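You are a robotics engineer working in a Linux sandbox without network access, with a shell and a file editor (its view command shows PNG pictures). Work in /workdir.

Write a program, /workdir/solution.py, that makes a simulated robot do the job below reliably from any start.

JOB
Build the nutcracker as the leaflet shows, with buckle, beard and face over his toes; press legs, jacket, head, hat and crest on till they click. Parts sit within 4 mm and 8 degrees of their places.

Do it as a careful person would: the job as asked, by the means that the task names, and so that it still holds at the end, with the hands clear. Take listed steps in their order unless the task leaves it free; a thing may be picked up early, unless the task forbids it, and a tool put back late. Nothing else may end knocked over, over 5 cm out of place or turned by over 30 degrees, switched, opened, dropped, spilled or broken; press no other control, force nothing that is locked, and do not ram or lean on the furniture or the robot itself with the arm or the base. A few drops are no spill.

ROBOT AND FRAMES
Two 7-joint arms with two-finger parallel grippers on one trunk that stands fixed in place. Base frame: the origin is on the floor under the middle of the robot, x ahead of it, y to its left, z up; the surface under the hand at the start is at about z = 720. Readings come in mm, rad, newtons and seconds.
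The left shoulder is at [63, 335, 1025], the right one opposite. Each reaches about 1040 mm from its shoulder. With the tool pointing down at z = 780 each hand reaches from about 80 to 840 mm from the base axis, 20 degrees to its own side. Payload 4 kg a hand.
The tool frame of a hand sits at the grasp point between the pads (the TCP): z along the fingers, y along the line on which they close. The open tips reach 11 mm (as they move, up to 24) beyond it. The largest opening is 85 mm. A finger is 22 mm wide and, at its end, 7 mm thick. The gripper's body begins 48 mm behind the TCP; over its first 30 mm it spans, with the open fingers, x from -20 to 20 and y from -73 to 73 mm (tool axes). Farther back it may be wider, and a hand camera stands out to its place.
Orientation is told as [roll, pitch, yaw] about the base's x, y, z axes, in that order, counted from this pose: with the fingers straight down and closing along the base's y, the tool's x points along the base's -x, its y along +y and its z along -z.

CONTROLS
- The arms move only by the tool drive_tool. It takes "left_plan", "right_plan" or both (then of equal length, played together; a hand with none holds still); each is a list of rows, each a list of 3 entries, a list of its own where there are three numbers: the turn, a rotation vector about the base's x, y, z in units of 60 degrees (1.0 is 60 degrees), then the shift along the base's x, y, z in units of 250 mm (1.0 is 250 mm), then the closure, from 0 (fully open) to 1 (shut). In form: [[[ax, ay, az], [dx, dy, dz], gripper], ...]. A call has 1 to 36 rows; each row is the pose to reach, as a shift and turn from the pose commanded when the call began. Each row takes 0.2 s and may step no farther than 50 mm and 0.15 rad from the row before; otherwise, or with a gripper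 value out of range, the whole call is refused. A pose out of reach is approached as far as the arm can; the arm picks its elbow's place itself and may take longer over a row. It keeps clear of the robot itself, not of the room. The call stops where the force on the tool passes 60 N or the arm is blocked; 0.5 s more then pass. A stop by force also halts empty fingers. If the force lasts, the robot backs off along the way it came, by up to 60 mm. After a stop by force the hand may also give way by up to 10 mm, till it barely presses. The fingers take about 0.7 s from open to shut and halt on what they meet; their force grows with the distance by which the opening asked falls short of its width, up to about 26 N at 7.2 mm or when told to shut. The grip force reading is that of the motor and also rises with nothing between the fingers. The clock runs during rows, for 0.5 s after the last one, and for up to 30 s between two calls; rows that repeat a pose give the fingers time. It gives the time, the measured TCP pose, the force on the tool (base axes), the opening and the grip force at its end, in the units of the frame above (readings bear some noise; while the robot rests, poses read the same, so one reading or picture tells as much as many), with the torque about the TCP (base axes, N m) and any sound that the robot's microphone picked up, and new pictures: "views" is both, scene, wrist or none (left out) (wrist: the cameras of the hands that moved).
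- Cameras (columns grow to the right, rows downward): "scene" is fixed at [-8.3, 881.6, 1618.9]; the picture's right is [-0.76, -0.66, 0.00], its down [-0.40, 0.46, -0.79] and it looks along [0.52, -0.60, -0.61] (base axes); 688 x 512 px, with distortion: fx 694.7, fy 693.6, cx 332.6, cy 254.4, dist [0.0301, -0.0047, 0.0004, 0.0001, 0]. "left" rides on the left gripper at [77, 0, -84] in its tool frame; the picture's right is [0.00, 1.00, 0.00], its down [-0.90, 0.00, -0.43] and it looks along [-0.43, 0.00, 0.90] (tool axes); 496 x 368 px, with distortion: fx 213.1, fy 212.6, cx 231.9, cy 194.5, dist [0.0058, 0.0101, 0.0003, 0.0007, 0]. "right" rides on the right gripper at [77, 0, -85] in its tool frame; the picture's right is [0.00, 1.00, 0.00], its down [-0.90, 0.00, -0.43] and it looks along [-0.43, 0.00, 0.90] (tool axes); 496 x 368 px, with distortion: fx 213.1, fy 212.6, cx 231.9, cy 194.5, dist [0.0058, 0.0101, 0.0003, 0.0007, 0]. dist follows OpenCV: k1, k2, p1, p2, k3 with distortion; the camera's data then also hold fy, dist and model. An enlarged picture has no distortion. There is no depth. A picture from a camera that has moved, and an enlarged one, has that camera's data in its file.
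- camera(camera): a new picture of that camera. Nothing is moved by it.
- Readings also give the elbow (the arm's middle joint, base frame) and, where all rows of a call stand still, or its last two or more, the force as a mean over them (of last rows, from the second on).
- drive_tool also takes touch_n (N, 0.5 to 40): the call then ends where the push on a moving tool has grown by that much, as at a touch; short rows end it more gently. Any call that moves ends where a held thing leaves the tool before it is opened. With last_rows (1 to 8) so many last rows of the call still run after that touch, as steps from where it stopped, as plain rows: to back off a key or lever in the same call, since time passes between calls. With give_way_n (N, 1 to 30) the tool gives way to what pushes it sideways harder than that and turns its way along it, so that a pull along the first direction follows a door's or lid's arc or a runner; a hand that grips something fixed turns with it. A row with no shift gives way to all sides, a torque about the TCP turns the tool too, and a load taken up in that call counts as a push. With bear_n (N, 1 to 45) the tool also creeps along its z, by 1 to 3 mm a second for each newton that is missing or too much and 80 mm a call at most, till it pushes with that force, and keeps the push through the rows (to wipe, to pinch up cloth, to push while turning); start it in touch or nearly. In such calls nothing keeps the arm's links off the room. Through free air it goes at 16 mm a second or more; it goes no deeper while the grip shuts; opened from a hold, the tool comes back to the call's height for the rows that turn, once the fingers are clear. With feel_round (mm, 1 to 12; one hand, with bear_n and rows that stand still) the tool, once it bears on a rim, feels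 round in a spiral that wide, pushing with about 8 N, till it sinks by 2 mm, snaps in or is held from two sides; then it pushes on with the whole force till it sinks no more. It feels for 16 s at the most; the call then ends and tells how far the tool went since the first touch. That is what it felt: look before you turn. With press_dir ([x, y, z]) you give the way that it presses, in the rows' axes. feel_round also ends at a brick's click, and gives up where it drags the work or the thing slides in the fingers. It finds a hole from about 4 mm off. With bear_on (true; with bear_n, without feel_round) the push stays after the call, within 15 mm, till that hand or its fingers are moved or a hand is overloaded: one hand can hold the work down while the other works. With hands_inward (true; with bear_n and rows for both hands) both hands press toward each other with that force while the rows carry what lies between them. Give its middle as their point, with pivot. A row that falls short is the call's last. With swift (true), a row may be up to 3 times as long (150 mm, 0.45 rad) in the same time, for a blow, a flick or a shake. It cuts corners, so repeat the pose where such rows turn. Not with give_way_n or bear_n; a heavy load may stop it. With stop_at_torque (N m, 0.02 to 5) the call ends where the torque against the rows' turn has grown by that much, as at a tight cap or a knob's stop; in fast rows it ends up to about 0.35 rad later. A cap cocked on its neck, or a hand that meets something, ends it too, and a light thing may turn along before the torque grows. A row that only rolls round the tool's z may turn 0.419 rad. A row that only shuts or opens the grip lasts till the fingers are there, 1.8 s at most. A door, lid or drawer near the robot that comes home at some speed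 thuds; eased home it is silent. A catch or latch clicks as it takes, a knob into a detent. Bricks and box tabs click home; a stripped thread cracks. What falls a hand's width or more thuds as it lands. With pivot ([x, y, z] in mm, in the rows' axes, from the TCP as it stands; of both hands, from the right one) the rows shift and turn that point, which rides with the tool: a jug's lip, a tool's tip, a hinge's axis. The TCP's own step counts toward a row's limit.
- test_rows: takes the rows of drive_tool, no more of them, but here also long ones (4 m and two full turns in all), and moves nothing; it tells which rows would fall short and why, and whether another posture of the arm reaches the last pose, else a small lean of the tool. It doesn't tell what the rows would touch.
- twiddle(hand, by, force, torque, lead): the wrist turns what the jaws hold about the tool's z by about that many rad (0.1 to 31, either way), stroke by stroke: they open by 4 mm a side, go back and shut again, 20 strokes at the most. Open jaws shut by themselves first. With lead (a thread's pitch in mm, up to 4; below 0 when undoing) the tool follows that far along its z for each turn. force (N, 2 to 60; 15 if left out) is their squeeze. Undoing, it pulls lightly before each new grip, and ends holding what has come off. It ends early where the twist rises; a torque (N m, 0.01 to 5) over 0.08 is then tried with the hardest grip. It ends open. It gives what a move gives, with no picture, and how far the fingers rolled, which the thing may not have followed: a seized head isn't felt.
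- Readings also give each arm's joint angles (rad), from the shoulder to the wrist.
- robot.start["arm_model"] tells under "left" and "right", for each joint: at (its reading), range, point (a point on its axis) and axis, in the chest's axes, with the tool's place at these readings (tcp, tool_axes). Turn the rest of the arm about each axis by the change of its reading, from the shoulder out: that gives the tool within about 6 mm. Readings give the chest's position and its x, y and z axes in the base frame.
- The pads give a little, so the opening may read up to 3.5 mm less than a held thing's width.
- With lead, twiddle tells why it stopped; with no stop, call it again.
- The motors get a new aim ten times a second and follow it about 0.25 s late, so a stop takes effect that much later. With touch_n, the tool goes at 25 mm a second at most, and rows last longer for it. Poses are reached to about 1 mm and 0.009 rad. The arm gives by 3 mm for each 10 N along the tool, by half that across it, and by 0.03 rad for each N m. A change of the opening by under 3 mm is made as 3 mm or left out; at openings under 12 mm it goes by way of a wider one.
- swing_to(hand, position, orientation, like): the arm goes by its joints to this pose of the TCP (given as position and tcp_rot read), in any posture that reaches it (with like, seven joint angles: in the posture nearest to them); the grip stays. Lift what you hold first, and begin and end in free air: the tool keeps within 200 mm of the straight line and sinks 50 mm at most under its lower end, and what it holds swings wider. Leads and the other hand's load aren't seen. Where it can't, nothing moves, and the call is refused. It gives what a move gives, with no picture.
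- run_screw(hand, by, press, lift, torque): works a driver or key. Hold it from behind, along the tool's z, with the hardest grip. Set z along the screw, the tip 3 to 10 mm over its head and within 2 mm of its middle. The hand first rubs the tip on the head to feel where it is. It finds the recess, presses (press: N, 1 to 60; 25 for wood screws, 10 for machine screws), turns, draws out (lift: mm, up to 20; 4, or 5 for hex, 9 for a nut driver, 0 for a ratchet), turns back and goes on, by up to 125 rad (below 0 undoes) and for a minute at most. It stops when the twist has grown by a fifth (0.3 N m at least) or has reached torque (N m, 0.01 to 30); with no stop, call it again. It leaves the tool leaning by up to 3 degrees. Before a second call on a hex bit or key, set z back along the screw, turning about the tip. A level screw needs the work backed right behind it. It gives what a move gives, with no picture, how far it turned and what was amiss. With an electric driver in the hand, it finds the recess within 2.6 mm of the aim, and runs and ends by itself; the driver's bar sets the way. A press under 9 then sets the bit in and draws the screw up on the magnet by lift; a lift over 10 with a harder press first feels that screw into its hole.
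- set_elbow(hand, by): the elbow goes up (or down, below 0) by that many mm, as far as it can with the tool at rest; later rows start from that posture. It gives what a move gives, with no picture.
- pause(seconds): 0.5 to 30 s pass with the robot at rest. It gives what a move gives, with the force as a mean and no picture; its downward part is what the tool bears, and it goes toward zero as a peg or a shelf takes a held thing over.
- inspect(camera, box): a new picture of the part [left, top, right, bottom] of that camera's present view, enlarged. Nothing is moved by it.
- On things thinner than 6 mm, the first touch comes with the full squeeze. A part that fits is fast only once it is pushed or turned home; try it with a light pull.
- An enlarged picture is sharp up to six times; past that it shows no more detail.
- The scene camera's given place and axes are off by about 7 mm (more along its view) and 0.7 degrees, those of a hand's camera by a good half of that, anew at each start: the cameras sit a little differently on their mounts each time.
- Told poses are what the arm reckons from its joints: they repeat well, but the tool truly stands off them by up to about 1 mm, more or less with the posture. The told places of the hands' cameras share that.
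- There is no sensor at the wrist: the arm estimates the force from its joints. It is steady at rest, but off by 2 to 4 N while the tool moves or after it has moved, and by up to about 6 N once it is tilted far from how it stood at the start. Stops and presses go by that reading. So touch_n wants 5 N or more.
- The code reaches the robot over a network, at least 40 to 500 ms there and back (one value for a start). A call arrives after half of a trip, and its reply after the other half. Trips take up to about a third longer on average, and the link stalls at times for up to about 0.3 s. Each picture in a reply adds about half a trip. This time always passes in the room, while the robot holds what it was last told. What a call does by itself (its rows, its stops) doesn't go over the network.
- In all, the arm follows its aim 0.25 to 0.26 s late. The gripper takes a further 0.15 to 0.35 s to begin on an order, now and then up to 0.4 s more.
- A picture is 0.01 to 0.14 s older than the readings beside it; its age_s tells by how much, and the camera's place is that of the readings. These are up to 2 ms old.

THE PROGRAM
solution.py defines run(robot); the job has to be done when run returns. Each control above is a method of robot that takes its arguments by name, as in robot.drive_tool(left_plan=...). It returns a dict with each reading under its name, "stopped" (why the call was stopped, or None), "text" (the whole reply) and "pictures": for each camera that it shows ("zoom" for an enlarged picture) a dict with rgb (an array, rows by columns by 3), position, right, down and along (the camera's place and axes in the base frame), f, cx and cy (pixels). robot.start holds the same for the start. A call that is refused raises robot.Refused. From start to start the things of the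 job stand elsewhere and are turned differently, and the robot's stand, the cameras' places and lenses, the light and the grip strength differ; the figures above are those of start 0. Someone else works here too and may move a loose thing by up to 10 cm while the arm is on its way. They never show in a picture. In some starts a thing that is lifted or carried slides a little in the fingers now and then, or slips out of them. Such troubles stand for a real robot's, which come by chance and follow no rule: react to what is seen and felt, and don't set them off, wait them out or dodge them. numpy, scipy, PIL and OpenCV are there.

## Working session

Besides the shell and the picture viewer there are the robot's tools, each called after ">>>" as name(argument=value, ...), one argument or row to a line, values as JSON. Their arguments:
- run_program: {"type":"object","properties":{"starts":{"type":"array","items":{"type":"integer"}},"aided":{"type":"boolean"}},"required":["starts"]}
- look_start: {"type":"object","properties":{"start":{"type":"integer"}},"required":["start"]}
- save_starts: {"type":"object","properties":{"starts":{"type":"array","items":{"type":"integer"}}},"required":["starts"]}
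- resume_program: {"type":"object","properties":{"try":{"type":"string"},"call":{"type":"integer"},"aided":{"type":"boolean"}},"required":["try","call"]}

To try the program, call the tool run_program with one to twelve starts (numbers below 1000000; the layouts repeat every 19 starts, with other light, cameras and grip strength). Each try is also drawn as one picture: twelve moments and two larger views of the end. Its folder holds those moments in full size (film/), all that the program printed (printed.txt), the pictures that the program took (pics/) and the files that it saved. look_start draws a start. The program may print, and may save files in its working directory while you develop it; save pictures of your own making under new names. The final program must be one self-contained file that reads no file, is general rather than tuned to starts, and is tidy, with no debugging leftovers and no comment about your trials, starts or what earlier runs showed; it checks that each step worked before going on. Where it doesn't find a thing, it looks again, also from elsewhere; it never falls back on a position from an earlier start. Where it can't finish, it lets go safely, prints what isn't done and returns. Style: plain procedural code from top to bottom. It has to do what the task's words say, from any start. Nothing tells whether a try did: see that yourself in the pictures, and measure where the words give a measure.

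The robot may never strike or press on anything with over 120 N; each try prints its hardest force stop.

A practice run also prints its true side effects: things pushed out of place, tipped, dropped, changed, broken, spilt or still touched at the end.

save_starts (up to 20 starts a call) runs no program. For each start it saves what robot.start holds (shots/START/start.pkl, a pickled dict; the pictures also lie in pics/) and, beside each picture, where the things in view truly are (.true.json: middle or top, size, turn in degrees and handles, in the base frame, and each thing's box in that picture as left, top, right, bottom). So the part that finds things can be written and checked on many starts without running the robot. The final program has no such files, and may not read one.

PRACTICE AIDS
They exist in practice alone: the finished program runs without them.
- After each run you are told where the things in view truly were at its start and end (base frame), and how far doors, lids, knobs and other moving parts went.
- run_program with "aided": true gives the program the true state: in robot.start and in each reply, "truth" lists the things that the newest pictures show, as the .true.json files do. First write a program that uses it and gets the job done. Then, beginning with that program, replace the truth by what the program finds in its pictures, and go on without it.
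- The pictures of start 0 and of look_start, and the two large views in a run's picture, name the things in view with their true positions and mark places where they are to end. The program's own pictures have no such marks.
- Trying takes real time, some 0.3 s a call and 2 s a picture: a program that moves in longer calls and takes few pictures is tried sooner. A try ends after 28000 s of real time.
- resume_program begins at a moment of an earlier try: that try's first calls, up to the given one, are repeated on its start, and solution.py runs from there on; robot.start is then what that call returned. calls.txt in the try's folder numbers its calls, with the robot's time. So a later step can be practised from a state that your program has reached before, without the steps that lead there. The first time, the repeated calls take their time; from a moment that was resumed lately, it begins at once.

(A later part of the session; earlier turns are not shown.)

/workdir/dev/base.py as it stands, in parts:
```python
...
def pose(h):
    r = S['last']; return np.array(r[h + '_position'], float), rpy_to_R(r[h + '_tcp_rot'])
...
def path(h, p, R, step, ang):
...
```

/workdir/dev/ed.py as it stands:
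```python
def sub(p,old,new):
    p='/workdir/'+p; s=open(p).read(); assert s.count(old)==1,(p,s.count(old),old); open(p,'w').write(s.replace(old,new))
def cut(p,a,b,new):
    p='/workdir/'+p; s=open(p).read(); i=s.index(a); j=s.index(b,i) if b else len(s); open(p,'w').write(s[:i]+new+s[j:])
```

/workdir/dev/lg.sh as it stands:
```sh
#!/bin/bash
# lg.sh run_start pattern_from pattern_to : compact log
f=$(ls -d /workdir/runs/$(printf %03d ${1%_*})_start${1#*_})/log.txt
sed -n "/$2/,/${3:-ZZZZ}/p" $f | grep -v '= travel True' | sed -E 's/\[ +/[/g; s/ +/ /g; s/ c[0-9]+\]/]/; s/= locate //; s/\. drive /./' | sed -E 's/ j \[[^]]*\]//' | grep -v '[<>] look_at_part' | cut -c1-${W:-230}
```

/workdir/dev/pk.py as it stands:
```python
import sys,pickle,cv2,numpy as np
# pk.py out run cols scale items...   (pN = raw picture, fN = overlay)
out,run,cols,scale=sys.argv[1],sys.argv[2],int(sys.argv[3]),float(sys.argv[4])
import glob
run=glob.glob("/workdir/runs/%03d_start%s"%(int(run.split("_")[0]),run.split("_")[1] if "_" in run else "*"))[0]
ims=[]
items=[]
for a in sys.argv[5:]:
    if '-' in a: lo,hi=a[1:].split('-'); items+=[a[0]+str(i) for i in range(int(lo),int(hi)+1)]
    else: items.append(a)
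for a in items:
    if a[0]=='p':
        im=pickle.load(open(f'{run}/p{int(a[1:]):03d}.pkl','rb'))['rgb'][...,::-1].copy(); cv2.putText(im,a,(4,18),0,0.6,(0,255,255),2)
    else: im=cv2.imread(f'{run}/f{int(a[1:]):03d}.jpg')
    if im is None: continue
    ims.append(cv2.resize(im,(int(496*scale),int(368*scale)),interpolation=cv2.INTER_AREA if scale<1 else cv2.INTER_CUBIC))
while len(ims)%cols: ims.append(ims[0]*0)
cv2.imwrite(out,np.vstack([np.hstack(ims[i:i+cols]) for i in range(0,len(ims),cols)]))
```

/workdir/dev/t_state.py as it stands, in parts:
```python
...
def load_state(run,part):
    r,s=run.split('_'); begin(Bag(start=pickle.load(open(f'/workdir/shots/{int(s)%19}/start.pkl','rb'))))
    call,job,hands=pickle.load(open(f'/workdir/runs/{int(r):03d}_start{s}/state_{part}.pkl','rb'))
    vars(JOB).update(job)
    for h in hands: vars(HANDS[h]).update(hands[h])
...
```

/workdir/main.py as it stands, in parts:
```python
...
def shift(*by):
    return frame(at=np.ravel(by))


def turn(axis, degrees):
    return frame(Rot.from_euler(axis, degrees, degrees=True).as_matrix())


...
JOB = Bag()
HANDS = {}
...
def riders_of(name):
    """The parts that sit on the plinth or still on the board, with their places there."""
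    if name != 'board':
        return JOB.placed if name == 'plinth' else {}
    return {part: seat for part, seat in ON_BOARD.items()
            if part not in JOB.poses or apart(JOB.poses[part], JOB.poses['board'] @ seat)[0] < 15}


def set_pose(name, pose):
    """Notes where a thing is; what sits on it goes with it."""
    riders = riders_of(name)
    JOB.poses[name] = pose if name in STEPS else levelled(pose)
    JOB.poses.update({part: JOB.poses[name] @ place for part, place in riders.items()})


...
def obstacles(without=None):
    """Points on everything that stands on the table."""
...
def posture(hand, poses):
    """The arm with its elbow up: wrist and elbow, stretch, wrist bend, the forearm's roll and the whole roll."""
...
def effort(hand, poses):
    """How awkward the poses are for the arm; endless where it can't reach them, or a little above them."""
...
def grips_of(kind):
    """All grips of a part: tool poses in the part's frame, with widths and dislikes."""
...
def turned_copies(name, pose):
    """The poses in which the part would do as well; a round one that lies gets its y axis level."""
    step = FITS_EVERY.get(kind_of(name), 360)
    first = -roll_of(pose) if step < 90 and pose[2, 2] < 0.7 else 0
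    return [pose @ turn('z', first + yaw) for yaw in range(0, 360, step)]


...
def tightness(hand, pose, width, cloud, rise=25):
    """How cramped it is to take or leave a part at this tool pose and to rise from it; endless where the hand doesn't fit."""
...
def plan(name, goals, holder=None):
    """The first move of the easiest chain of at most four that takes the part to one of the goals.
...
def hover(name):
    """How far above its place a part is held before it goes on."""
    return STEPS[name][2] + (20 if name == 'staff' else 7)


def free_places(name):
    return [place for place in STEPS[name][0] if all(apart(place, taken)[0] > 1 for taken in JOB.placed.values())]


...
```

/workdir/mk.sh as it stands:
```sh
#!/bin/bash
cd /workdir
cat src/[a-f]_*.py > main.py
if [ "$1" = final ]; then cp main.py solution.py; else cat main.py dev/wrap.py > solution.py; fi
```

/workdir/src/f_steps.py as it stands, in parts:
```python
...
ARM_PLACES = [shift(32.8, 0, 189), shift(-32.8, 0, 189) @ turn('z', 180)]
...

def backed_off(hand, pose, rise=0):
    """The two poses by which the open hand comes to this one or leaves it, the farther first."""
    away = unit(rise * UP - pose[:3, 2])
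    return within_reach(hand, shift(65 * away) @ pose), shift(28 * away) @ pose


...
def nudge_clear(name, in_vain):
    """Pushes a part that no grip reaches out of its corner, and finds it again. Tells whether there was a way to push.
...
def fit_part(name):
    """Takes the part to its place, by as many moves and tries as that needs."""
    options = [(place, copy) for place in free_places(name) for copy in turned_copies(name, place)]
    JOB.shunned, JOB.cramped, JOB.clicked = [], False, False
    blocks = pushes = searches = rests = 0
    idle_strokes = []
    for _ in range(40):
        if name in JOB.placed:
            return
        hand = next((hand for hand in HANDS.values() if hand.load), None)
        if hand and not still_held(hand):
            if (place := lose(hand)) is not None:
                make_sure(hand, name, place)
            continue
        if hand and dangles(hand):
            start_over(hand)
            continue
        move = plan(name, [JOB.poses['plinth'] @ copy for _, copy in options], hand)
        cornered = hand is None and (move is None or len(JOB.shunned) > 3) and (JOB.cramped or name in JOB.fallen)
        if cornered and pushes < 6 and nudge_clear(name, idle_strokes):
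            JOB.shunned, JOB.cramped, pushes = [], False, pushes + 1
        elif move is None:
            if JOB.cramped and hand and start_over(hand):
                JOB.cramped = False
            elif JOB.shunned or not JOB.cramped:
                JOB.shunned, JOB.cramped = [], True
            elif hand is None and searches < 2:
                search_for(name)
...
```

```bash
cd /workdir; cat dev/t_state.py; W=190 dev/lg.sh 59_471 'fit_part arm 1' 'fit_part arm 2' | grep -v -E '\] *\.[lr] [0-9]+ \[' | head -50; ls runs | grep -E "start(15|34|110|129|205|300|414|433|452)$"
```

```text
import sys,pickle,time,warnings; warnings.simplefilter('ignore'); sys.path.insert(0,'/workdir'); sys.path.insert(0,'/workdir/dev')
import main as M
from main import *
SPARE=14
np.set_printoptions(precision=1,suppress=True,linewidth=200)
def load_state(run,part):
    r,s=run.split('_'); begin(Bag(start=pickle.load(open(f'/workdir/shots/{int(s)%19}/start.pkl','rb'))))
    call,job,hands=pickle.load(open(f'/workdir/runs/{int(r):03d}_start{s}/state_{part}.pkl','rb'))
    vars(JOB).update(job)
    for h in hands: vars(HANDS[h]).update(hands[h])
def takes(name,top=6):
    g=grips_of(kind_of(name)); cloud=obstacles(name); rows=[]
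    for hand in HANDS.values():
        for st in turned_copies(name,JOB.poses[name]):
            P=st@g.pose; e=effort(hand,P)
            for i in np.flatnonzero(np.isfinite(e)):
                if above_table(P[i],hand_boxes(g.width[i]))<1.3: continue
                room=min(clearance(hand,np.array([P[i],shift(25*UP)@P[i]]),g.width[i],cloud).min(),clearance(hand,np.array([P[i]@shift(0,0,-f) for f in (0,30,60)]),min(85,g.width[i]+SPARE),cloud).min())
                rb=min(box_distance(np.array([P[i]@shift(0,0,-f) for f in (0,30,60)]+[shift(25*UP)@P[i]]),hand_boxes(min(85,g.width[i]+SPARE)),cloud.points))
                rows.append((rb,room,hand.name,g.width[i],g.dislike[i],g.lean[i],e[i],posture(hand,P[i]).stretch,P[i][:3,2],P[i][:3,1]))
    rows.sort(key=lambda r:-r[0]); print(name,len(g.pose),'grips',len(rows),'reachable',sum(r[1]>1 for r in rows),'free')
    for r in rows[:top]: print('  box %.1f room %.1f %s w%.0f dis%.1f lean%d eff%.1f str%.0f'%r[:8],(r[8]*100).round(),(r[9]*100).round())
def why(name,pose,gap):
    out=[]
    for other in JOB.poses:
        if other==name: continue
        pts=np.float32(apply(JOB.poses[other],model_of(other).skin))
        for k,b in enumerate(hand_boxes(gap)):
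            d=box_distance(pose[None],b[None],pts)[0]
            if d<9: out.append(f'{other}/b{k}:{d:.1f}')
    return out
[199 t367] > fit_part arm 1
[199 t367] = plan arm 1 left w21.8 lean-12 tilt 12 at [826.4 265.2 843.5] goal 0 end [611.6 -11.8 909.8][0. 0. -117.7]
[199 t367] > take arm 1
[199 t367] > park right
[204 t382] f71 p62 arm q0.92 e0.91 c0.94 n3 [832.4 272.9 830.7][-0.4 2.4 -106.2] ERR [-0.5 -0.6 0.7] yaw -0 tilt 2/3
[205 t382] .l 17 {'touch_n': 10} [826.9 263.8 844.3] F [0. -0.2 1.8] gap 36.5 
[206 t388] f72 p63 arm q0.95 e0.95 c0.95 n3 [831.9 272.7 831. ][-0.3 2.3 -106.8] ERR [-0.9 -0.9 1. ] yaw -1 tilt 2/3
[210 t393] f73 p64 arm q0.91 e0.89 c0.94 n5 [830.7 272.3 860.6][11.1 3. -106.1] ERR [-0.3 -0.8 0.3] yaw -1 tilt 11/12
[210 t393] = look_at_load True hold [9.2 -0. -11.9][-0.4 0.8 -179.8]
[210 t393] = plan arm 1 left w22.1 lean0 tilt 1 at [646.5 54.2 921.8] goal 1 end [642.1 46.2 909.8][0. 0. 62.3]
[210 t393] > put_on left arm 1 False
[213 t404] > holds_steady left
[214 t404] f74 p65 arm q0.95 e0.94 c0.96 n1 [607.5 -9.2 1019.8][0. -0.1 63.1] ERR [0.5 0.9 0.7] yaw 0 tilt 0/1
[214 t404] = look_at_load True hold [8.9 -0.2 -11.5][-0.6 0.5 -178.9]
[214 t404] < holds_steady True
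[215 t404] f75 p66 plinth+ q0.86 e0.82 c0.93 n1 [627.5 17.7 720.5][0.3 0. -117.3] ERR [0.4 -0.3 1. ] yaw -0 tilt 0/0
[215 t404] = measure_figure [641.8 47.1 909.6][-0.2 -0.1 62.7]
[217 t410] > holds_steady left
[218 t410] f76 p67 arm q0.93 e0.90 c0.97 n1 [643.8 51.1 929.3][-0.1 -0.4 63.1] ERR [1. 1.2 1.2] yaw 1 tilt 0/1
[218 t410] = look_at_load True hold [8.4 -0.4 -11.4][-0.7 0.5 -178.7]
[218 t410] < holds_steady True
[220 t412] .l 8 {'touch_n': 7.5} [646.8 55. 932.2] F [1.8 -0.5 2.1] gap 22.1 ["stopped in row 6 (left hand): the force on the tool changed by as much as was asked; the commanded pose now lie
[221 t414] .l 14 {'bear_n': 9} [647.5 55.2 922.1] F [0.1 -0.6 7.8] gap 22.1 
[224 t423] < put_on on
[224 t423] > make_sure left arm 1
[227 t426] f77 p68 arm q0.88 e0.85 c0.92 n1 [641.9 48.2 909.7][1.4 3.6 62.5] ERR [-1.9 1.6 0.7] yaw 1 tilt 4/4
[227 t426] = look_at_place [641.9 48.2 909.7][1.4 3.6 62.5] high -0.1 right True
[227 t426] > fit_part arm 2
009_start15
019_start15
020_start15
021_start15
022_start15
023_start15
024_start15
025_start15
026_start15
027_start15
034_start129
036_start205
037_start300
038_start300
052_start414
054_start433
058_start452
```

```bash
cd /workdir; python3 dev/pk.py /tmp/a.png 59_471 2 1.3 p68 p70 p71 p76 2>&1 | tail -1
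```

```text
(no output)
```

View /tmp/a.png

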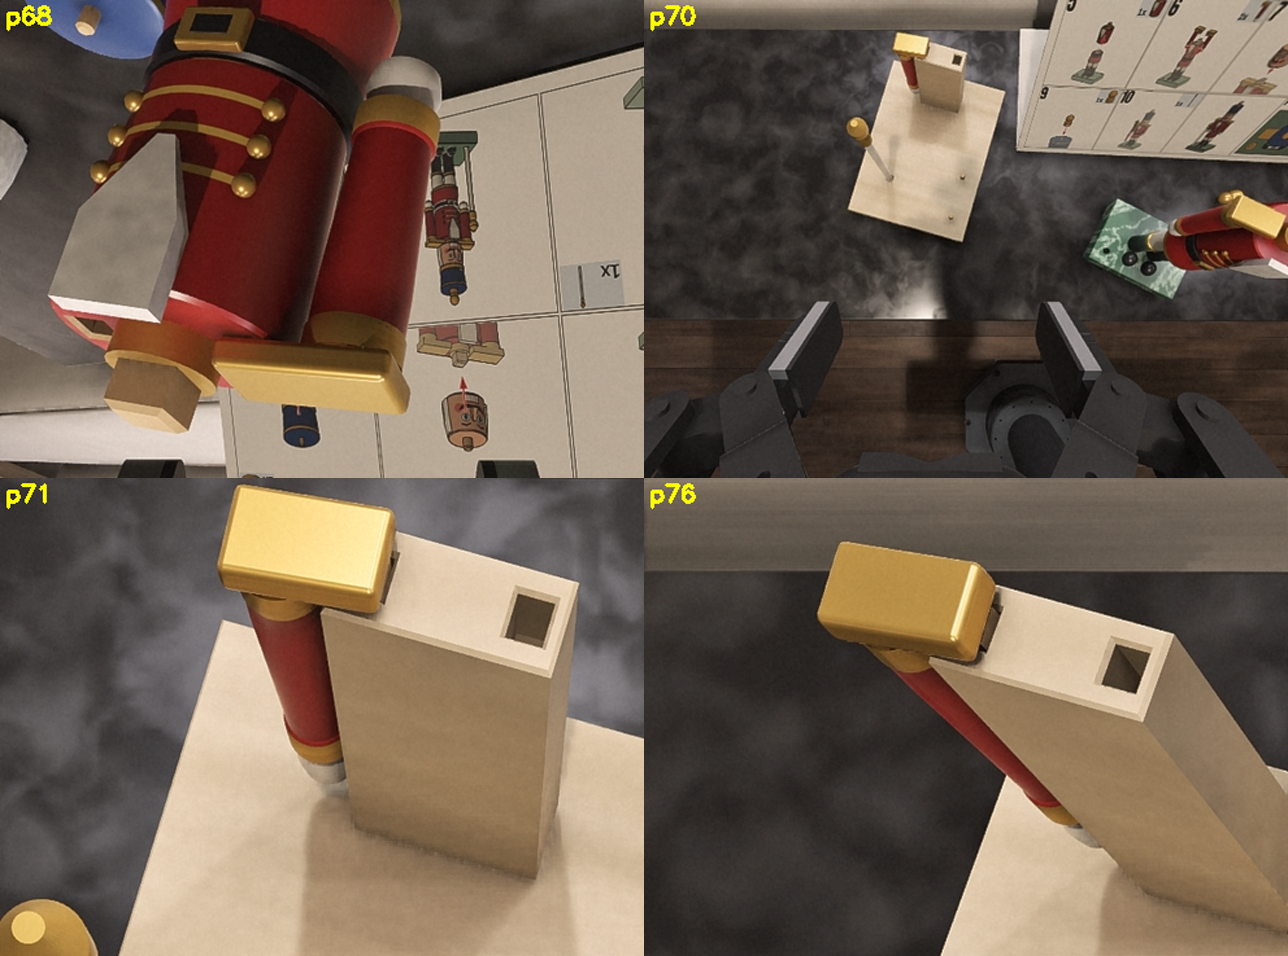

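```bash
cd /workdir; for r in 034_start129 036_start205 037_start300 038_start300 052_start414 054_start433 058_start452; do echo $r; grep -E "= plan arm" runs/$r/log.txt | cut -c1-150; done; cat > /tmp/t1.py <<'EOF'
from t_state import *
load_state('59_471','arm2')
name='arm 2'
g=grips_of('arm'); cloud=obstacles(name)
goal=JOB.poses['plinth']@free_places(name)[0]
print(len(g.pose), JOB.poses[name][:3,3], goal[:3,3])
for hand in HANDS.values():
  rows=[]
  for i in range(len(g.pose)):
    a,b=JOB.poses[name]@g.pose[i],goal@g.pose[i]
    ea,eb=effort(hand,a),effort(hand,b)
    JOB.cramped=True
    ta=tightness(hand,a,g.width[i],cloud,25) if np.isfinite(ea) else np.inf
    tb=tightness(hand,b,g.width[i],cloud,hover(name)) if np.isfinite(eb) else np.inf
    rows.append((ea,ta,eb,tb,g.dislike[i],g.lean[i],posture(hand,a).stretch,posture(hand,b).stretch,posture(hand,b).bend,a[:3,2]*100,b[:3,2]*100))
  print(hand.name,'start ok',sum(np.isfinite(r[0]+r[1]) for r in rows),'goal ok',sum(np.isfinite(r[2]+r[3]) for r in rows))
  seen=set()
  for r in rows:
    if np.isfinite(r[0]+r[1]):
        k=tuple((r[9]/6).round())
        if k in seen: continue
        seen.add(k); print('  ea %.1f ta %.1f eb %.1f tb %.1f dis %.1f lean %d stra %.0f strb %.0f bend %.2f'%r[:9],r[9].round(),r[10].round())
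EOF
PYTHONPATH=dev python3 /tmp/t1.py
```

```text
034_start129
[203 t298 c85]  = plan arm 1 left w21.8 lean-12 tilt 12 at [826.2 264.2 842.6] goal 0 end [612.3 -11.8 910.9][   0.     0.  -116.8]
[214 t321 c86]  = plan arm 1 left w22.0 lean0 tilt 3 at [607.5 -19.6 923.6] goal 0 end [612.3 -11.8 910.9][   0.     0.  -116.8]
[228 t339 c90]  = plan arm 2 left w21.8 lean-12 tilt 15 at [849.3 344.9 842.4] goal 0 end [641.2  47.  910.2][ 0.   0.  62.5]
[231 t346 c92]  = plan arm 2 left w21.8 lean-16 tilt 18 at [848.9 344.6 844. ] goal 0 end [641.2  47.  910.2][ 0.   0.  62.5]
[239 t357 c93]  = plan arm 2 left w22.8 lean0 tilt 14 at [642.3  52.8 925.7] goal 0 end [641.2  47.  910.2][ 0.   0.  62.5]
036_start205
037_start300
038_start300
052_start414
[225 t406 c210]  = plan arm 1 left w21.8 lean-12 tilt 12 at [827.8 263.2 843.6] goal 0 end [611.9 -11.5 911.4][   0.     0.  -118.4]
[235 t428 c211]  = plan arm 1 left w22.3 lean0 tilt 3 at [606.9 -19.2 924.5] goal 0 end [611.9 -11.5 911.4][   0.     0.  -118.4]
[250 t447 c214]  = plan arm 2 left w21.8 lean-12 tilt 15 at [851.5 343.7 843.5] goal 0 end [643.3  45.2 910.4][ 0.   0.  61.4]
[259 t462 c215]  = plan arm 2 left w22.1 lean0 tilt 11 at [646.1  50.8 923.2] goal 0 end [643.3  45.2 910.4][ 0.   0.  61.4]
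054_start433
[210 t304 c85]  = plan arm 1 left w21.8 lean-12 tilt 12 at [826.8 263.8 842.6] goal 0 end [611.4 -10.8 909.2][   0.     0.  -117.8]
[220 t326 c86]  = plan arm 1 left w22.4 lean0 tilt 2 at [606.8 -17.9 922.6] goal 0 end [611.4 -10.8 909.2][   0.     0.  -117.8]
[242 t355 c88]  = plan arm 2 left w21.8 lean-12 tilt 15 at [850.1 344.4 842.4] goal 0 end [641.7  46.3 909.2][ 0.   0.  62.6]
[245 t361 c90]  = plan arm 2 left w21.8 lean-16 tilt 17 at [849.4 344.8 843.5] goal 0 end [641.7  46.3 909.2][ 0.   0.  62.6]
[254 t373 c92]  = plan arm 2 left w22.4 lean0 tilt 11 at [644.   52.3 919.6] goal 0 end [641.7  46.3 909.2][ 0.   0.  62.6]
058_start452
[265 t400 c94]  = plan arm 1 left w21.8 lean-12 tilt 12 at [827.3 263.2 842.1] goal 0 end [612.2 -12.  909.3][   0.     0.  -116.5]
[276 t422 c94]  = plan arm 1 left w22.7 lean0 tilt 3 at [606.1 -19.4 922.9] goal 0 end [612.2 -12.  909.3][   0.     0.  -116.5]
[292 t446 c97]  = plan arm 2 left w21.8 lean-12 tilt 15 at [849.8 344.  842. ] goal 0 end [641.4  47.3 909.3][ 0.   0.  63.3]
[298 t459 c102]  = plan arm 2 left w21.8 lean-12 tilt 14 at [850.9 341.7 845.3] goal 0 end [641.4  47.3 909.3][ 0.   0.  63.3]
[301 t464 c104]  = plan arm 2 left w21.8 lean-16 tilt 18 at [850.1 343.4 844.6] goal 0 end [641.4  47.3 909.3][ 0.   0.  63.3]
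[310 t477 c106]  = plan arm 2 left w24.0 lean0 tilt 13 at [642.4  53.9 923.5] goal 0 end [641.4  47.3 909.3][ 0.   0.  63.3]Traceback (most recent call last):
  File "/tmp/t1.py", line 1, in <module>
    from t_state import *
  File "/workdir/dev/t_state.py", line 2, in <module>
    import main as M
  File "/workdir/main.py", line 9, in <module>
    import cv2
ModuleNotFoundError: No module named 'cv2'
```

```bash
cd /workdir; cp /tmp/t1.py dev/t1.py; python3 dev/t1.py
```

```text
2652 [850.3 338.2 830.6] [612.4 -11.5 909.8]
left start ok 40 goal ok 222
  ea 1.4 ta 1.4 eb 1.3 tb inf dis 1.9 lean -8 stra 727 strb 711 bend 1.72 [ 26.  52. -81.] [-38. -50. -78.]
  ea 1.5 ta 3.0 eb 1.4 tb inf dis 1.9 lean -8 stra 729 strb 708 bend 1.74 [ 29.  68. -68.] [-43. -64. -64.]
  ea 1.2 ta 1.0 eb inf tb inf dis 2.6 lean -12 stra 724 strb 740 bend 1.97 [ 24.  10. -97.] [-28.  -9. -96.]
  ea 0.9 ta 1.4 eb inf tb inf dis 2.6 lean -12 stra 712 strb 733 bend 1.94 [ 28.  31. -91.] [-36. -29. -89.]
  ea 0.8 ta 1.4 eb inf tb inf dis 2.6 lean -12 stra 709 strb 727 bend 1.86 [ 31.  51. -80.] [-43. -47. -77.]
  ea 1.1 ta 0.9 eb inf tb inf dis 3.5 lean -16 stra 722 strb 765 bend 2.05 [ 25. -12. -96.] [-24.  13. -96.]
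  ea 0.9 ta 0.9 eb inf tb inf dis 3.5 lean -16 stra 713 strb 763 bend 2.04 [ 27.  -4. -96.] [-28.   5. -96.]
  ea 0.6 ta 1.0 eb inf tb inf dis 3.5 lean -16 stra 703 strb 759 bend 2.03 [ 30.   8. -95.] [-33.  -6. -94.]
  ea 0.4 ta 1.3 eb inf tb inf dis 3.5 lean -16 stra 692 strb 752 bend 2.01 [ 34.  29. -89.] [-42. -26. -87.]
  ea 0.5 ta 1.5 eb inf tb inf dis 3.5 lean -16 stra 691 strb 743 bend 1.99 [ 37.  49. -79.] [-48. -45. -76.]
  ea 0.7 ta 3.6 eb inf tb inf dis 3.5 lean -16 stra 701 strb 735 bend 1.98 [ 37.  66. -66.] [-51. -60. -62.]
  ea 0.6 ta 1.0 eb inf tb inf dis 4.2 lean -20 stra 701 strb 784 bend 2.10 [ 32. -14. -94.] [-30.  16. -94.]
  ea 0.8 ta 1.0 eb inf tb inf dis 4.2 lean -20 stra 711 strb 787 bend 2.11 [ 29. -22. -93.] [-26.  23. -94.]
  ea 0.4 ta 0.9 eb inf tb inf dis 4.2 lean -20 stra 692 strb 782 bend 2.10 [ 34.  -6. -94.] [-34.   8. -94.]
  ea 1.3 ta 1.2 eb inf tb inf dis 4.2 lean -20 stra 727 strb 789 bend 2.12 [ 25. -34. -91.] [-20.  34. -92.]
  ea 0.2 ta 1.1 eb inf tb inf dis 4.2 lean -20 stra 682 strb 778 bend 2.09 [ 37.   6. -93.] [-39.  -3. -92.]
  ea 0.2 ta 1.3 eb inf tb inf dis 4.2 lean -20 stra 672 strb 769 bend 2.07 [ 40.  28. -87.] [-47. -23. -85.]
  ea 0.3 ta 2.0 eb inf tb inf dis 4.2 lean -20 stra 674 strb 758 bend 2.04 [ 42.  48. -77.] [-52. -42. -74.]
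  ea 0.5 ta 3.5 eb inf tb inf dis 4.2 lean -20 stra 687 strb 747 bend 2.02 [ 41.  65. -64.] [-55. -58. -60.]
right start ok 0 goal ok 622
```

```bash
cd /workdir; cat > /tmp/e1.py <<'EOF'
import sys; sys.path.insert(0,'dev')
from ed import *
sub('src/f_steps.py','''def backed_off(hand, pose, rise=0):''','''def good_places(name):
    """The part's free places; for the first arm, those that leave the second one a way to the other shoulder."""
    places = free_places(name)
    goals = [JOB.poses['plinth'] @ place for place in places]
    return [place for place, mine, other in zip(places, goals, goals[::-1])
            if name == 'arm 1' and plan(name, [mine]) and plan('arm 2', [other])] or places


def backed_off(hand, pose, rise=0):''')
sub('src/f_steps.py','''    options = [(place, copy) for place in free_places(name) for copy in turned_copies(name, place)]
    JOB.shunned, JOB.cramped, JOB.clicked = [], False, False
''','''    JOB.shunned, JOB.cramped, JOB.clicked = [], False, False
    options = [(place, copy) for place in good_places(name) for copy in turned_copies(name, place)]
''')
sub('src/f_steps.py','''        if cornered and pushes < 6 and nudge_clear(name, idle_strokes):''','''        if cornered and pushes < 6 and name not in riders_of('board') and nudge_clear(name, idle_strokes):''')
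EOF
python3 /tmp/e1.py; ./mk.sh; cat > dev/t1.py <<'EOF'
from t_state import *
import glob,re
runs={}
for p in sorted(glob.glob('/workdir/runs/05[4-9]_start*/state_arm1.pkl')):
    r,s=re.search(r'(\d+)_start(\d+)',p).groups(); runs.setdefault(int(s)%19,[]).append(f'{r}_{s}')
G=None
for lay in sorted(runs):
  for run in runs[lay][-2:]:
    load_state(run,'arm1'); JOB.cramped=False
    if G: JOB.grips=G
    goals=[JOB.poses['plinth']@p for p in ARM_PLACES]
    t=time.time()
    m=[[plan(n,[g]) for g in goals] for n in ('arm 1','arm 2')]; G=JOB.grips
    def c(n,mv,g):
        if not mv: return '   none  '
        a,b=JOB.poses[n]@mv.grip,g@mv.grip; cl=obstacles(n)
        i=np.argmin(np.abs(G['arm'].pose-mv.grip).sum((1,2)))
        return '%s%3d %4.1f'%(mv.hand.name[0],mv.lean,effort(mv.hand,a)+effort(mv.hand,b)+tightness(mv.hand,a,mv.width,cl)+tightness(mv.hand,b,mv.width,cl)+G['arm'].dislike[i])
    print(lay,run,'A:',c('arm 1',m[0][0],goals[0]),'|',c('arm 2',m[1][1],goals[1]),'  B:',c('arm 1',m[0][1],goals[1]),'|',c('arm 2',m[1][0],goals[0]),'%.1fs'%(time.time()-t),flush=True)
EOF
python3 dev/t1.py
```

```text
0 058_456 A: l  0  2.2 | l  0  2.3   B: l  0  2.0 | l  0  2.1 6.3s
0 059_475 A: l  0  2.1 | l  0  2.3   B: l  0  2.0 | l  0  2.1 1.3s
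1 058_457 A: l  0  1.9 | l  0  1.9   B: l  0  1.8 | l  0  1.9 1.4s
2 054_439 A: l  0  3.6 | l  0  3.3   B: l  0  2.2 | l  0  2.0 1.1s
2 058_458 A: l  0  3.6 | l  0  3.3   B: l  0  2.2 | l  0  2.1 1.1s
3 056_440 A: l  8  6.0 | l -8  5.9   B: l -8  4.1 | l -8  4.2 1.5s
3 058_459 A: l  8  6.0 | l -8  5.9   B: l -8  4.1 | l -8  4.2 1.5s
4 056_441 A: l  0  2.4 | l  0  2.4   B: l  0  2.4 | l  0  2.4 1.6s
4 058_460 A: l  0  2.4 | l  0  2.4   B: l  0  2.4 | l  0  2.5 1.5s
5 058_461 A: l  0  1.5 | l  0  1.6   B: l  0  1.6 | l  0  1.6 1.6s
5 059_480 A: l  0  1.5 | l  0  1.6   B: l  0  1.5 | l  0  1.5 1.7s
6 056_443 A: l  0  1.8 | l  0  2.0   B: l  0  2.1 | l  0  2.4 1.2s
6 058_462 A: l  0  1.8 | l  0  2.0   B: l  0  2.1 | l  0  2.4 1.2s
7 056_444 A: l  0  2.1 | l  0  2.4   B: l  0  1.7 | l  0  1.9 1.2s
7 058_463 A: l  0  2.2 | l  0  2.4   B: l  0  1.8 | l  0  1.9 1.2s
8 056_445 A: l  0  1.7 | l  0  1.8   B: l  0  1.8 | l  0  1.8 1.3s
8 059_464 A: l  0  1.7 | l  0  1.8   B: l  0  1.8 | l  0  1.8 1.3s
9 056_446 A: l  0  2.8 | l  0  3.3   B: l  0  2.5 | l  0  2.5 1.2s
9 059_465 A: l  0  2.7 | l  0  3.0   B: l  0  2.4 | l  0  2.5 1.2s
10 056_447 A: l  0  2.1 | l  0  2.2   B: l  0  2.1 | l  0  2.3 1.4s
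10 059_466 A: l  0  2.2 | l  0  2.3   B: l  0  2.2 | l  0  2.3 1.4s
11 056_448 A: l  0  2.2 | l  0  2.2   B: l  0  2.2 | l  0  2.2 1.6s
11 059_467 A: l  0  2.2 | l  0  2.2   B: l  0  2.2 | l  0  2.2 1.6s
12 056_449 A: l  0  2.5 | l  0  2.6   B: l  0  3.0 | l  0  2.8 1.1s
12 059_468 A: l  0  2.6 | l  0  2.6   B: l  0  3.0 | l  0  2.8 1.1s
13 056_450 A: l  0  2.7 | l  0  2.5   B: l  0  3.2 | l  0  2.8 1.2s
13 059_469 A: l  0  2.6 | l  0  2.5   B: l  0  3.2 | l  0  2.8 1.2s
14 056_451 A: l  0  2.6 | l  0  2.6   B: l  0  3.0 | l  0  3.4 1.1s
14 059_470 A: l  0  2.6 | l  0  2.6   B: l  0  3.0 | l  0  3.4 1.1s
15 058_452 A: l-12  5.2 | l-12  5.6   B: l -8  7.2 |    none   2.6s
15 059_471 A: l-12  5.2 | l-12  5.6   B:    none   |    none   2.6s
16 058_453 A: l  0  2.1 | l  0  2.8   B: l  0  2.3 | l  0  2.6 1.3s
16 059_472 A: l  0  2.1 | l  0  2.9   B: l  0  2.3 | l  0  2.6 1.2s
17 058_454 A: l  0  1.5 | l  0  1.7   B: l  0  1.5 | l  0  1.6 1.6s
17 059_473 A: l  0  1.4 | l  0  1.6   B: l  0  1.5 | l  0  1.6 1.5s
18 058_455 A: l 12  5.4 | l 12  5.5   B: l-12  5.4 | l-12  5.5 3.5s
```

```bash
cd /workdir; cat > dev/t1.py <<'EOF'
from t_state import *
import glob,re
runs={}
for p in sorted(glob.glob('/workdir/runs/05[4-9]_start*/state_arm1.pkl')):
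    r,s=re.search(r'(\d+)_start(\d+)',p).groups(); runs.setdefault(int(s)%19,[]).append(f'{r}_{s}')
for lay in sorted(runs):
    load_state(runs[lay][-1],'arm1'); f=lambda n:'%s %4.0f %4.0f %4.0f'%(n,*JOB.poses[n][:2,3],np.degrees(np.arctan2(JOB.poses[n][1,0],JOB.poses[n][0,0])))
    print(lay,f('board'),f('plinth'),f('leaflet'))
G=None
for lay in (15,3,18):
  load_state(runs[lay][-1],'arm1'); JOB.cramped=False
  if G: JOB.grips=G
  p0=JOB.poses['plinth'][:3,3].copy(); out=[]
  for yaw in range(0,180,15):
    set_pose('plinth',shift(p0)@turn('z',yaw))
    goals=[JOB.poses['plinth']@p for p in ARM_PLACES]
    m=[[bool(plan(n,[g])) for g in goals] for n in ('arm 1','arm 2')]; G=JOB.grips
    out.append(f'{yaw}:'+''.join(str(int(x)) for r in m for x in r))
  print(lay,*out,flush=True)
EOF
python3 dev/t1.py
```

```text
0 board  684  358  -97 plinth  642  135  151 leaflet  767  -37  -90
1 board  666  447  -83 plinth  659  145  -90 leaflet  776   74  -90
2 board  693  278  -70 plinth  649  -31  141 leaflet  755  -73  -91
3 board  725  319  -96 plinth  641   37   60 leaflet  740  -34  -91
4 board  684  411  -85 plinth  680  126   81 leaflet  767   56  -87
5 board  660  342  -90 plinth  652  156   93 leaflet  776   26  -90
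6 board  686  468 -100 plinth  642  124  113 leaflet  770   65  -90
7 board  690  374 -106 plinth  667  136  -64 leaflet  773   14  -89
8 board  663  425  -85 plinth  641  129   24 leaflet  752   59  -89
9 board  699  391  -98 plinth  646   75    4 leaflet  770   32  -90
10 board  688  443  -92 plinth  647   93   68 leaflet  779   83  -90
11 board  673  470  -78 plinth  650  182  -95 leaflet  773  110  -89
12 board  694  384  -82 plinth  663   26  -82 leaflet  773   35  -91
13 board  702  358  -81 plinth  655   75   41 leaflet  776  -37  -89
14 board  704  370  -96 plinth  647   34 -140 leaflet  764   32  -94
15 board  769  327 -106 plinth  627   17 -118 leaflet  770  -13  -93
16 board  700  440 -104 plinth  637  219  -15 leaflet  773  104  -90
17 board  660  403  -96 plinth  631  142 -110 leaflet  749   53  -96
18 board  760  426  -87 plinth  652  158  163 leaflet  761   71  -91
15 0:1111 15:1111 30:1111 45:0110 60:0110 75:1111 90:1111 105:1111 120:1111 135:1111 150:1111 165:1111
3 0:1111 15:1111 30:1111 45:1111 60:1111 75:1111 90:1111 105:1111 120:1111 135:1111 150:1111 165:1111
18 0:1111 15:1111 30:1111 45:1111 60:1111 75:1111 90:1111 105:1111 120:1111 135:1111 150:1111 165:1111
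```

```bash
cd /workdir; cat dev/t_flow.py; cat dev/flow_all.sh; cat dev/base.py | head -60
```

```text
"""Runs the real step logic on a kinematic stand-in (no pictures, no physics)."""
import sys,time,pickle,warnings; warnings.simplefilter("ignore"); sys.path.insert(0,'/workdir'); sys.path.insert(0,'/workdir/dev')
import main as M
from main import *
from t_plan import world
np.set_printoptions(precision=0,suppress=True,linewidth=200)
LOG=[]; ST=Bag(width=0,far=0)
class Fake:
    class Refused(Exception): pass
    def __init__(s): s.r=dict(JOB.reply,stopped=None,text=''); s.tw={h:None for h in HANDS}
    def put(s,h,T):
        tw=posture(HANDS[h],T).twist; s.tw[h]=tw if s.tw[h] is None else s.tw[h]+wrap(tw-s.tw[h])
        s.r[h+'_position']=T[:3,3].tolist(); s.r[h+'_tcp_rot']=Rot.from_matrix((T@DOWN)[:3,:3]).as_euler('xyz').tolist()
        s.r[h+'_joint angles']=[0,.5,0,1.5,0,1,HANDS[h].side*s.tw[h]]
    def drive_tool(s,**k):
        h='left' if 'left_plan' in k else 'right'; T0=tool(HANDS[h]); s.r=dict(s.r,text='')
        last=T0
        for a,d,g in k[h+'_plan']:
            T=frame(spin(np.array(a)*np.radians(60))@T0[:3,:3],T0[:3,3]+np.array(d)*250); s.put(h,T); ST.far+=apart(T,last)[0]
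            if HANDS[h].load:
                p=(T@HANDS[h].hold)[:3,3]; w=apart(T,last)[0]; ST.load+=w; ST.risk+=w*float(ramp(p[0],640,560)*ramp(p[2]-720,80,200))
            last=T
        s.r[h+'_finger_gap']=ST.width if g==1 else 85*(1-g)
        if 'bear_n' in k: s.r['text']='snap'
        return s.r
    def test_rows(s,**k): return dict(text='every row is in reach')
    def pause(s,**k): return s.r
    def swing_to(s,hand,position,orientation,like): s.tw[hand]=None; s.put(hand,frame(Rot.from_euler('xyz',orientation).as_matrix(),position)@DOWN); LOG.append('swing'); return s.r
M.look_at_part=lambda hand,name,*a:True
M.find_tip=lambda *a:None
M.look_at_load=lambda hand,*a:True
M.measure_figure=lambda hand,place,c:JOB.poses['plinth']@place
def _sits(hand,name,wanted):
    JOB.poses[name]=wanted
    if kind_of(name)=='arm' or PUSH:
        ok=M.stand_to_see(hand,name,wanted,[(0.4, 1, 0.7), (0.4, -1, 0.7), (1, 0, 0.7)] if kind_of(name)=='arm' else [(0.7, -1, 0.9), (-0.7, -1, 0.9)])
        LOG.append('see%.0f'%np.degrees(np.arcsin(unit(apply(tool(hand),hand.mount[:3,3])-apply(wanted,model_of(name).middle))[2])) if ok else 'NOSEE')
    if PUSH and name!='belt': LOG.append('push' if M.push_down(name,10) else 'NOPUSH')
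    return Bag(pose=wanted,high=0,right=True)
M.look_at_place=_sits
PUSH='-p' in sys.argv
_plan,_travel=M.plan,M.travel
def plan(name,goals,holder=None):
    m=_plan(name,goals,holder)
    if m and not holder:
        ST.width=m.width; LOG.append(f"{m.hand.name[0]}{m.width:.0f}/{np.degrees(np.arccos(-(m.start@m.grip)[2,2].clip(-1,1))):.0f}"+(f'L{m.lean}' if m.lean else '')+('h' if m.goal is None else ''))
    return m
def travel(hand,goal,*a,**k):
    r=_travel(hand,goal,*a,**k)
    if not r:
        LOG.append('X'+sys._getframe(1).f_code.co_name)
        if DEBUG: pickle.dump((vars(JOB)|dict(robot=None),HANDS,hand.name,goal),open('/tmp/fail.pkl','wb')); raise SystemExit(' '.join(LOG))
    return r
M.plan,M.travel=plan,travel
DEBUG='-d' in sys.argv
def sim(s,only):
    world(s); rng=np.random.default_rng(int(time.time()))
    if '-j' in sys.argv:
        for name in list(JOB.poses): T=JOB.poses[name]; JOB.poses[name]=shift(*rng.normal(0,1.5,2),rng.normal(0,0.5))@about(T[:3,3],turn('z',rng.normal(0,0.5 if name in('leaflet','board') else 1.5)))@T
    JOB.robot=Fake(); LOG.clear(); t0=time.time(); ST.far=ST.load=ST.risk=0
    for h in HANDS.values(): JOB.robot.put(h.name,shift(575,300*h.side,1025)@turn('y',-28)@turn('z',180)@DOWN)
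    JOB.reply=JOB.robot.r
    try:
        for name in STEPS:
            if only and kind_of(name) not in only:
                JOB.placed[name]=STEPS[name][0][name.endswith('2')]; JOB.poses[name]=JOB.poses['plinth']@JOB.placed[name]; continue
            LOG.append('|'+name[:3]); M.fit_part(name)
        for h in HANDS.values(): M.park(h)
    except GiveUp as e: LOG.append('GIVEUP '+str(e))
    out=[]
    for x in LOG:
        if out and out[-1].rstrip('+')==x: out[-1]+='+'
        else: out.append(x)
    print(s,' '.join(out)[:620],f'({time.time()-t0:.0f}s {ST.far/1000:.0f}m L{ST.load:.0f} R{ST.risk:.0f})',flush=True)
if __name__=='__main__':
    only=[a for a in sys.argv[1:] if a.isalpha()]
    for s in [int(a) for a in sys.argv[1:] if a.isdigit()] or range(19): sim(s,only)
#!/bin/bash
cd /workdir; export OMP_NUM_THREADS=1
python3 dev/t_flow.py 0 2 4 6 8 10 12 14 16 18 "$@" > /tmp/pl1.txt 2>&1 & python3 dev/t_flow.py 1 3 5 7 9 11 13 15 17 "$@" > /tmp/pl2.txt 2>&1; wait; cat /tmp/pl1.txt /tmp/pl2.txt | sort -n
import numpy as np, cv2, pickle
from scipy.spatial.transform import Rotation as Rot
R0 = np.diag([-1.0, 1.0, -1.0])
S = {}
SHOULDER = {'left': np.array([61, 333, 1025.]), 'right': np.array([61, -333, 1025.])}
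def unit(v): return v / np.linalg.norm(v)
def rpy_to_R(rpy): return Rot.from_euler('xyz', rpy).as_matrix() @ R0
def R_to_rpy(R): return Rot.from_matrix(R @ R0.T).as_euler('xyz')
def rz(a): return Rot.from_euler('z', a, degrees=True).as_matrix()
def ry(a): return Rot.from_euler('y', a, degrees=True).as_matrix()
def rx(a): return Rot.from_euler('x', a, degrees=True).as_matrix()
def wrap(a): return (a + np.pi) % (2 * np.pi) - np.pi
def init(robot):
    S['robot'] = robot; S['last'] = robot.start
    S['grip'] = {h: 0.0 if robot.start[h + '_finger_gap'] > 84 else 1.0 for h in SHOULDER}
def pose(h):
    r = S['last']; return np.array(r[h + '_position'], float), rpy_to_R(r[h + '_tcp_rot'])
def posture(h, p, R):
    w = p - 309.5 * R[:, 2]; d = w - SHOULDER[h]; L = np.linalg.norm(d); d = d / L
    a = min((420.8 ** 2 - 314.4 ** 2 + L * L) / (2 * L), 420)
    e = SHOULDER[h] + a * d + np.sqrt(420.8 ** 2 - a * a) * unit(np.array([0, 0, 1.]) - d[2] * d)
    f = unit(w - e); ax = np.cross(f, R[:, 2])
    return L, np.arccos(f @ R[:, 2]), wrap(np.arctan2(-np.cross(ax, R[:, 1]) @ R[:, 2], ax @ R[:, 1]) + np.pi)
def path(h, p, R, step, ang):
    p0, Ra = pose(h); p = np.array(p, float)
    c = np.cross(Ra[:, 2], R[:, 2]); s = np.linalg.norm(c)
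    sw = c / s * np.arctan2(s, Ra[:, 2] @ R[:, 2]) if s > 1e-9 else c
    tw = Rot.from_matrix((Rot.from_rotvec(sw).as_matrix() @ Ra).T @ R).as_rotvec()[2]
    u = S['last'][h + '_joint angles'][6] * (1 if h == 'right' else -1)
    best = None
    for t in (tw, tw - 2 * np.pi, tw + 2 * np.pi):
        n = int(max(1, np.ceil(np.linalg.norm(p - p0) / step), np.ceil(np.hypot(np.linalg.norm(sw), t) / ang)))
        P = [(p0 + (p - p0) * k / n, Rot.from_rotvec(sw * k / n).as_matrix() @ Ra @ Rot.from_rotvec([0, 0, t * k / n]).as_matrix()) for k in range(n + 1)]
        us = np.unwrap([u] + [posture(h, *q)[2] for q in P])
        cost = max(abs(us[-1]) - 3.3, 0) * 100 + abs(t)
        if best is None or cost < best[0]: best = cost, P
    return best[1]
def move(h, p, R=None, grip=None, step=40, ang=0.13, hold=0, **kw):
    if R is None: R = pose(h)[1]
    if grip is not None: S['grip'][h] = grip
    P = path(h, p, R, step, ang)
    P += [P[-1]] * hold
    while len(P) > 1:
        pa, Ra = P[0]; part = P[1:23]; P = P[len(part):]
        rows = [[list(Rot.from_matrix(Rk @ Ra.T).as_rotvec() / np.radians(60)), list((pk - pa) / 250), S['grip'][h]] for pk, Rk in part]
        r = S['robot'].drive_tool(**{h + '_plan': rows}, **kw); S['last'] = r
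        if r['stopped']: print('stopped:', r['stopped']); break
    return r
def shift(h, d, **kw): return move(h, pose(h)[0] + d, **kw)
def fingers(h, gap):
    S['grip'][h] = float(np.clip(1 - gap / 85, 0, 1))
    r = S['robot'].drive_tool(**{h + '_plan': [[[0, 0, 0], [0, 0, 0], S['grip'][h]]]}); S['last'] = r
    return r
def extra(r):
    return [l for l in r['text'].split('\n') if not l.startswith(('left_', 'right_', 'chest', 'time', 'left joints', 'right joints'))]
def show(h, tag):
    r = S['last']
    print(tag, r['time'], r[h + '_position'], r[h + '_tcp_rot'], 'F', r[h + '_force'], 'gap', r[h + '_finger_gap'], r[h + '_grip_force'], extra(r))
def project(c, P):
    d = np.asarray(P, float) - c['position']
```

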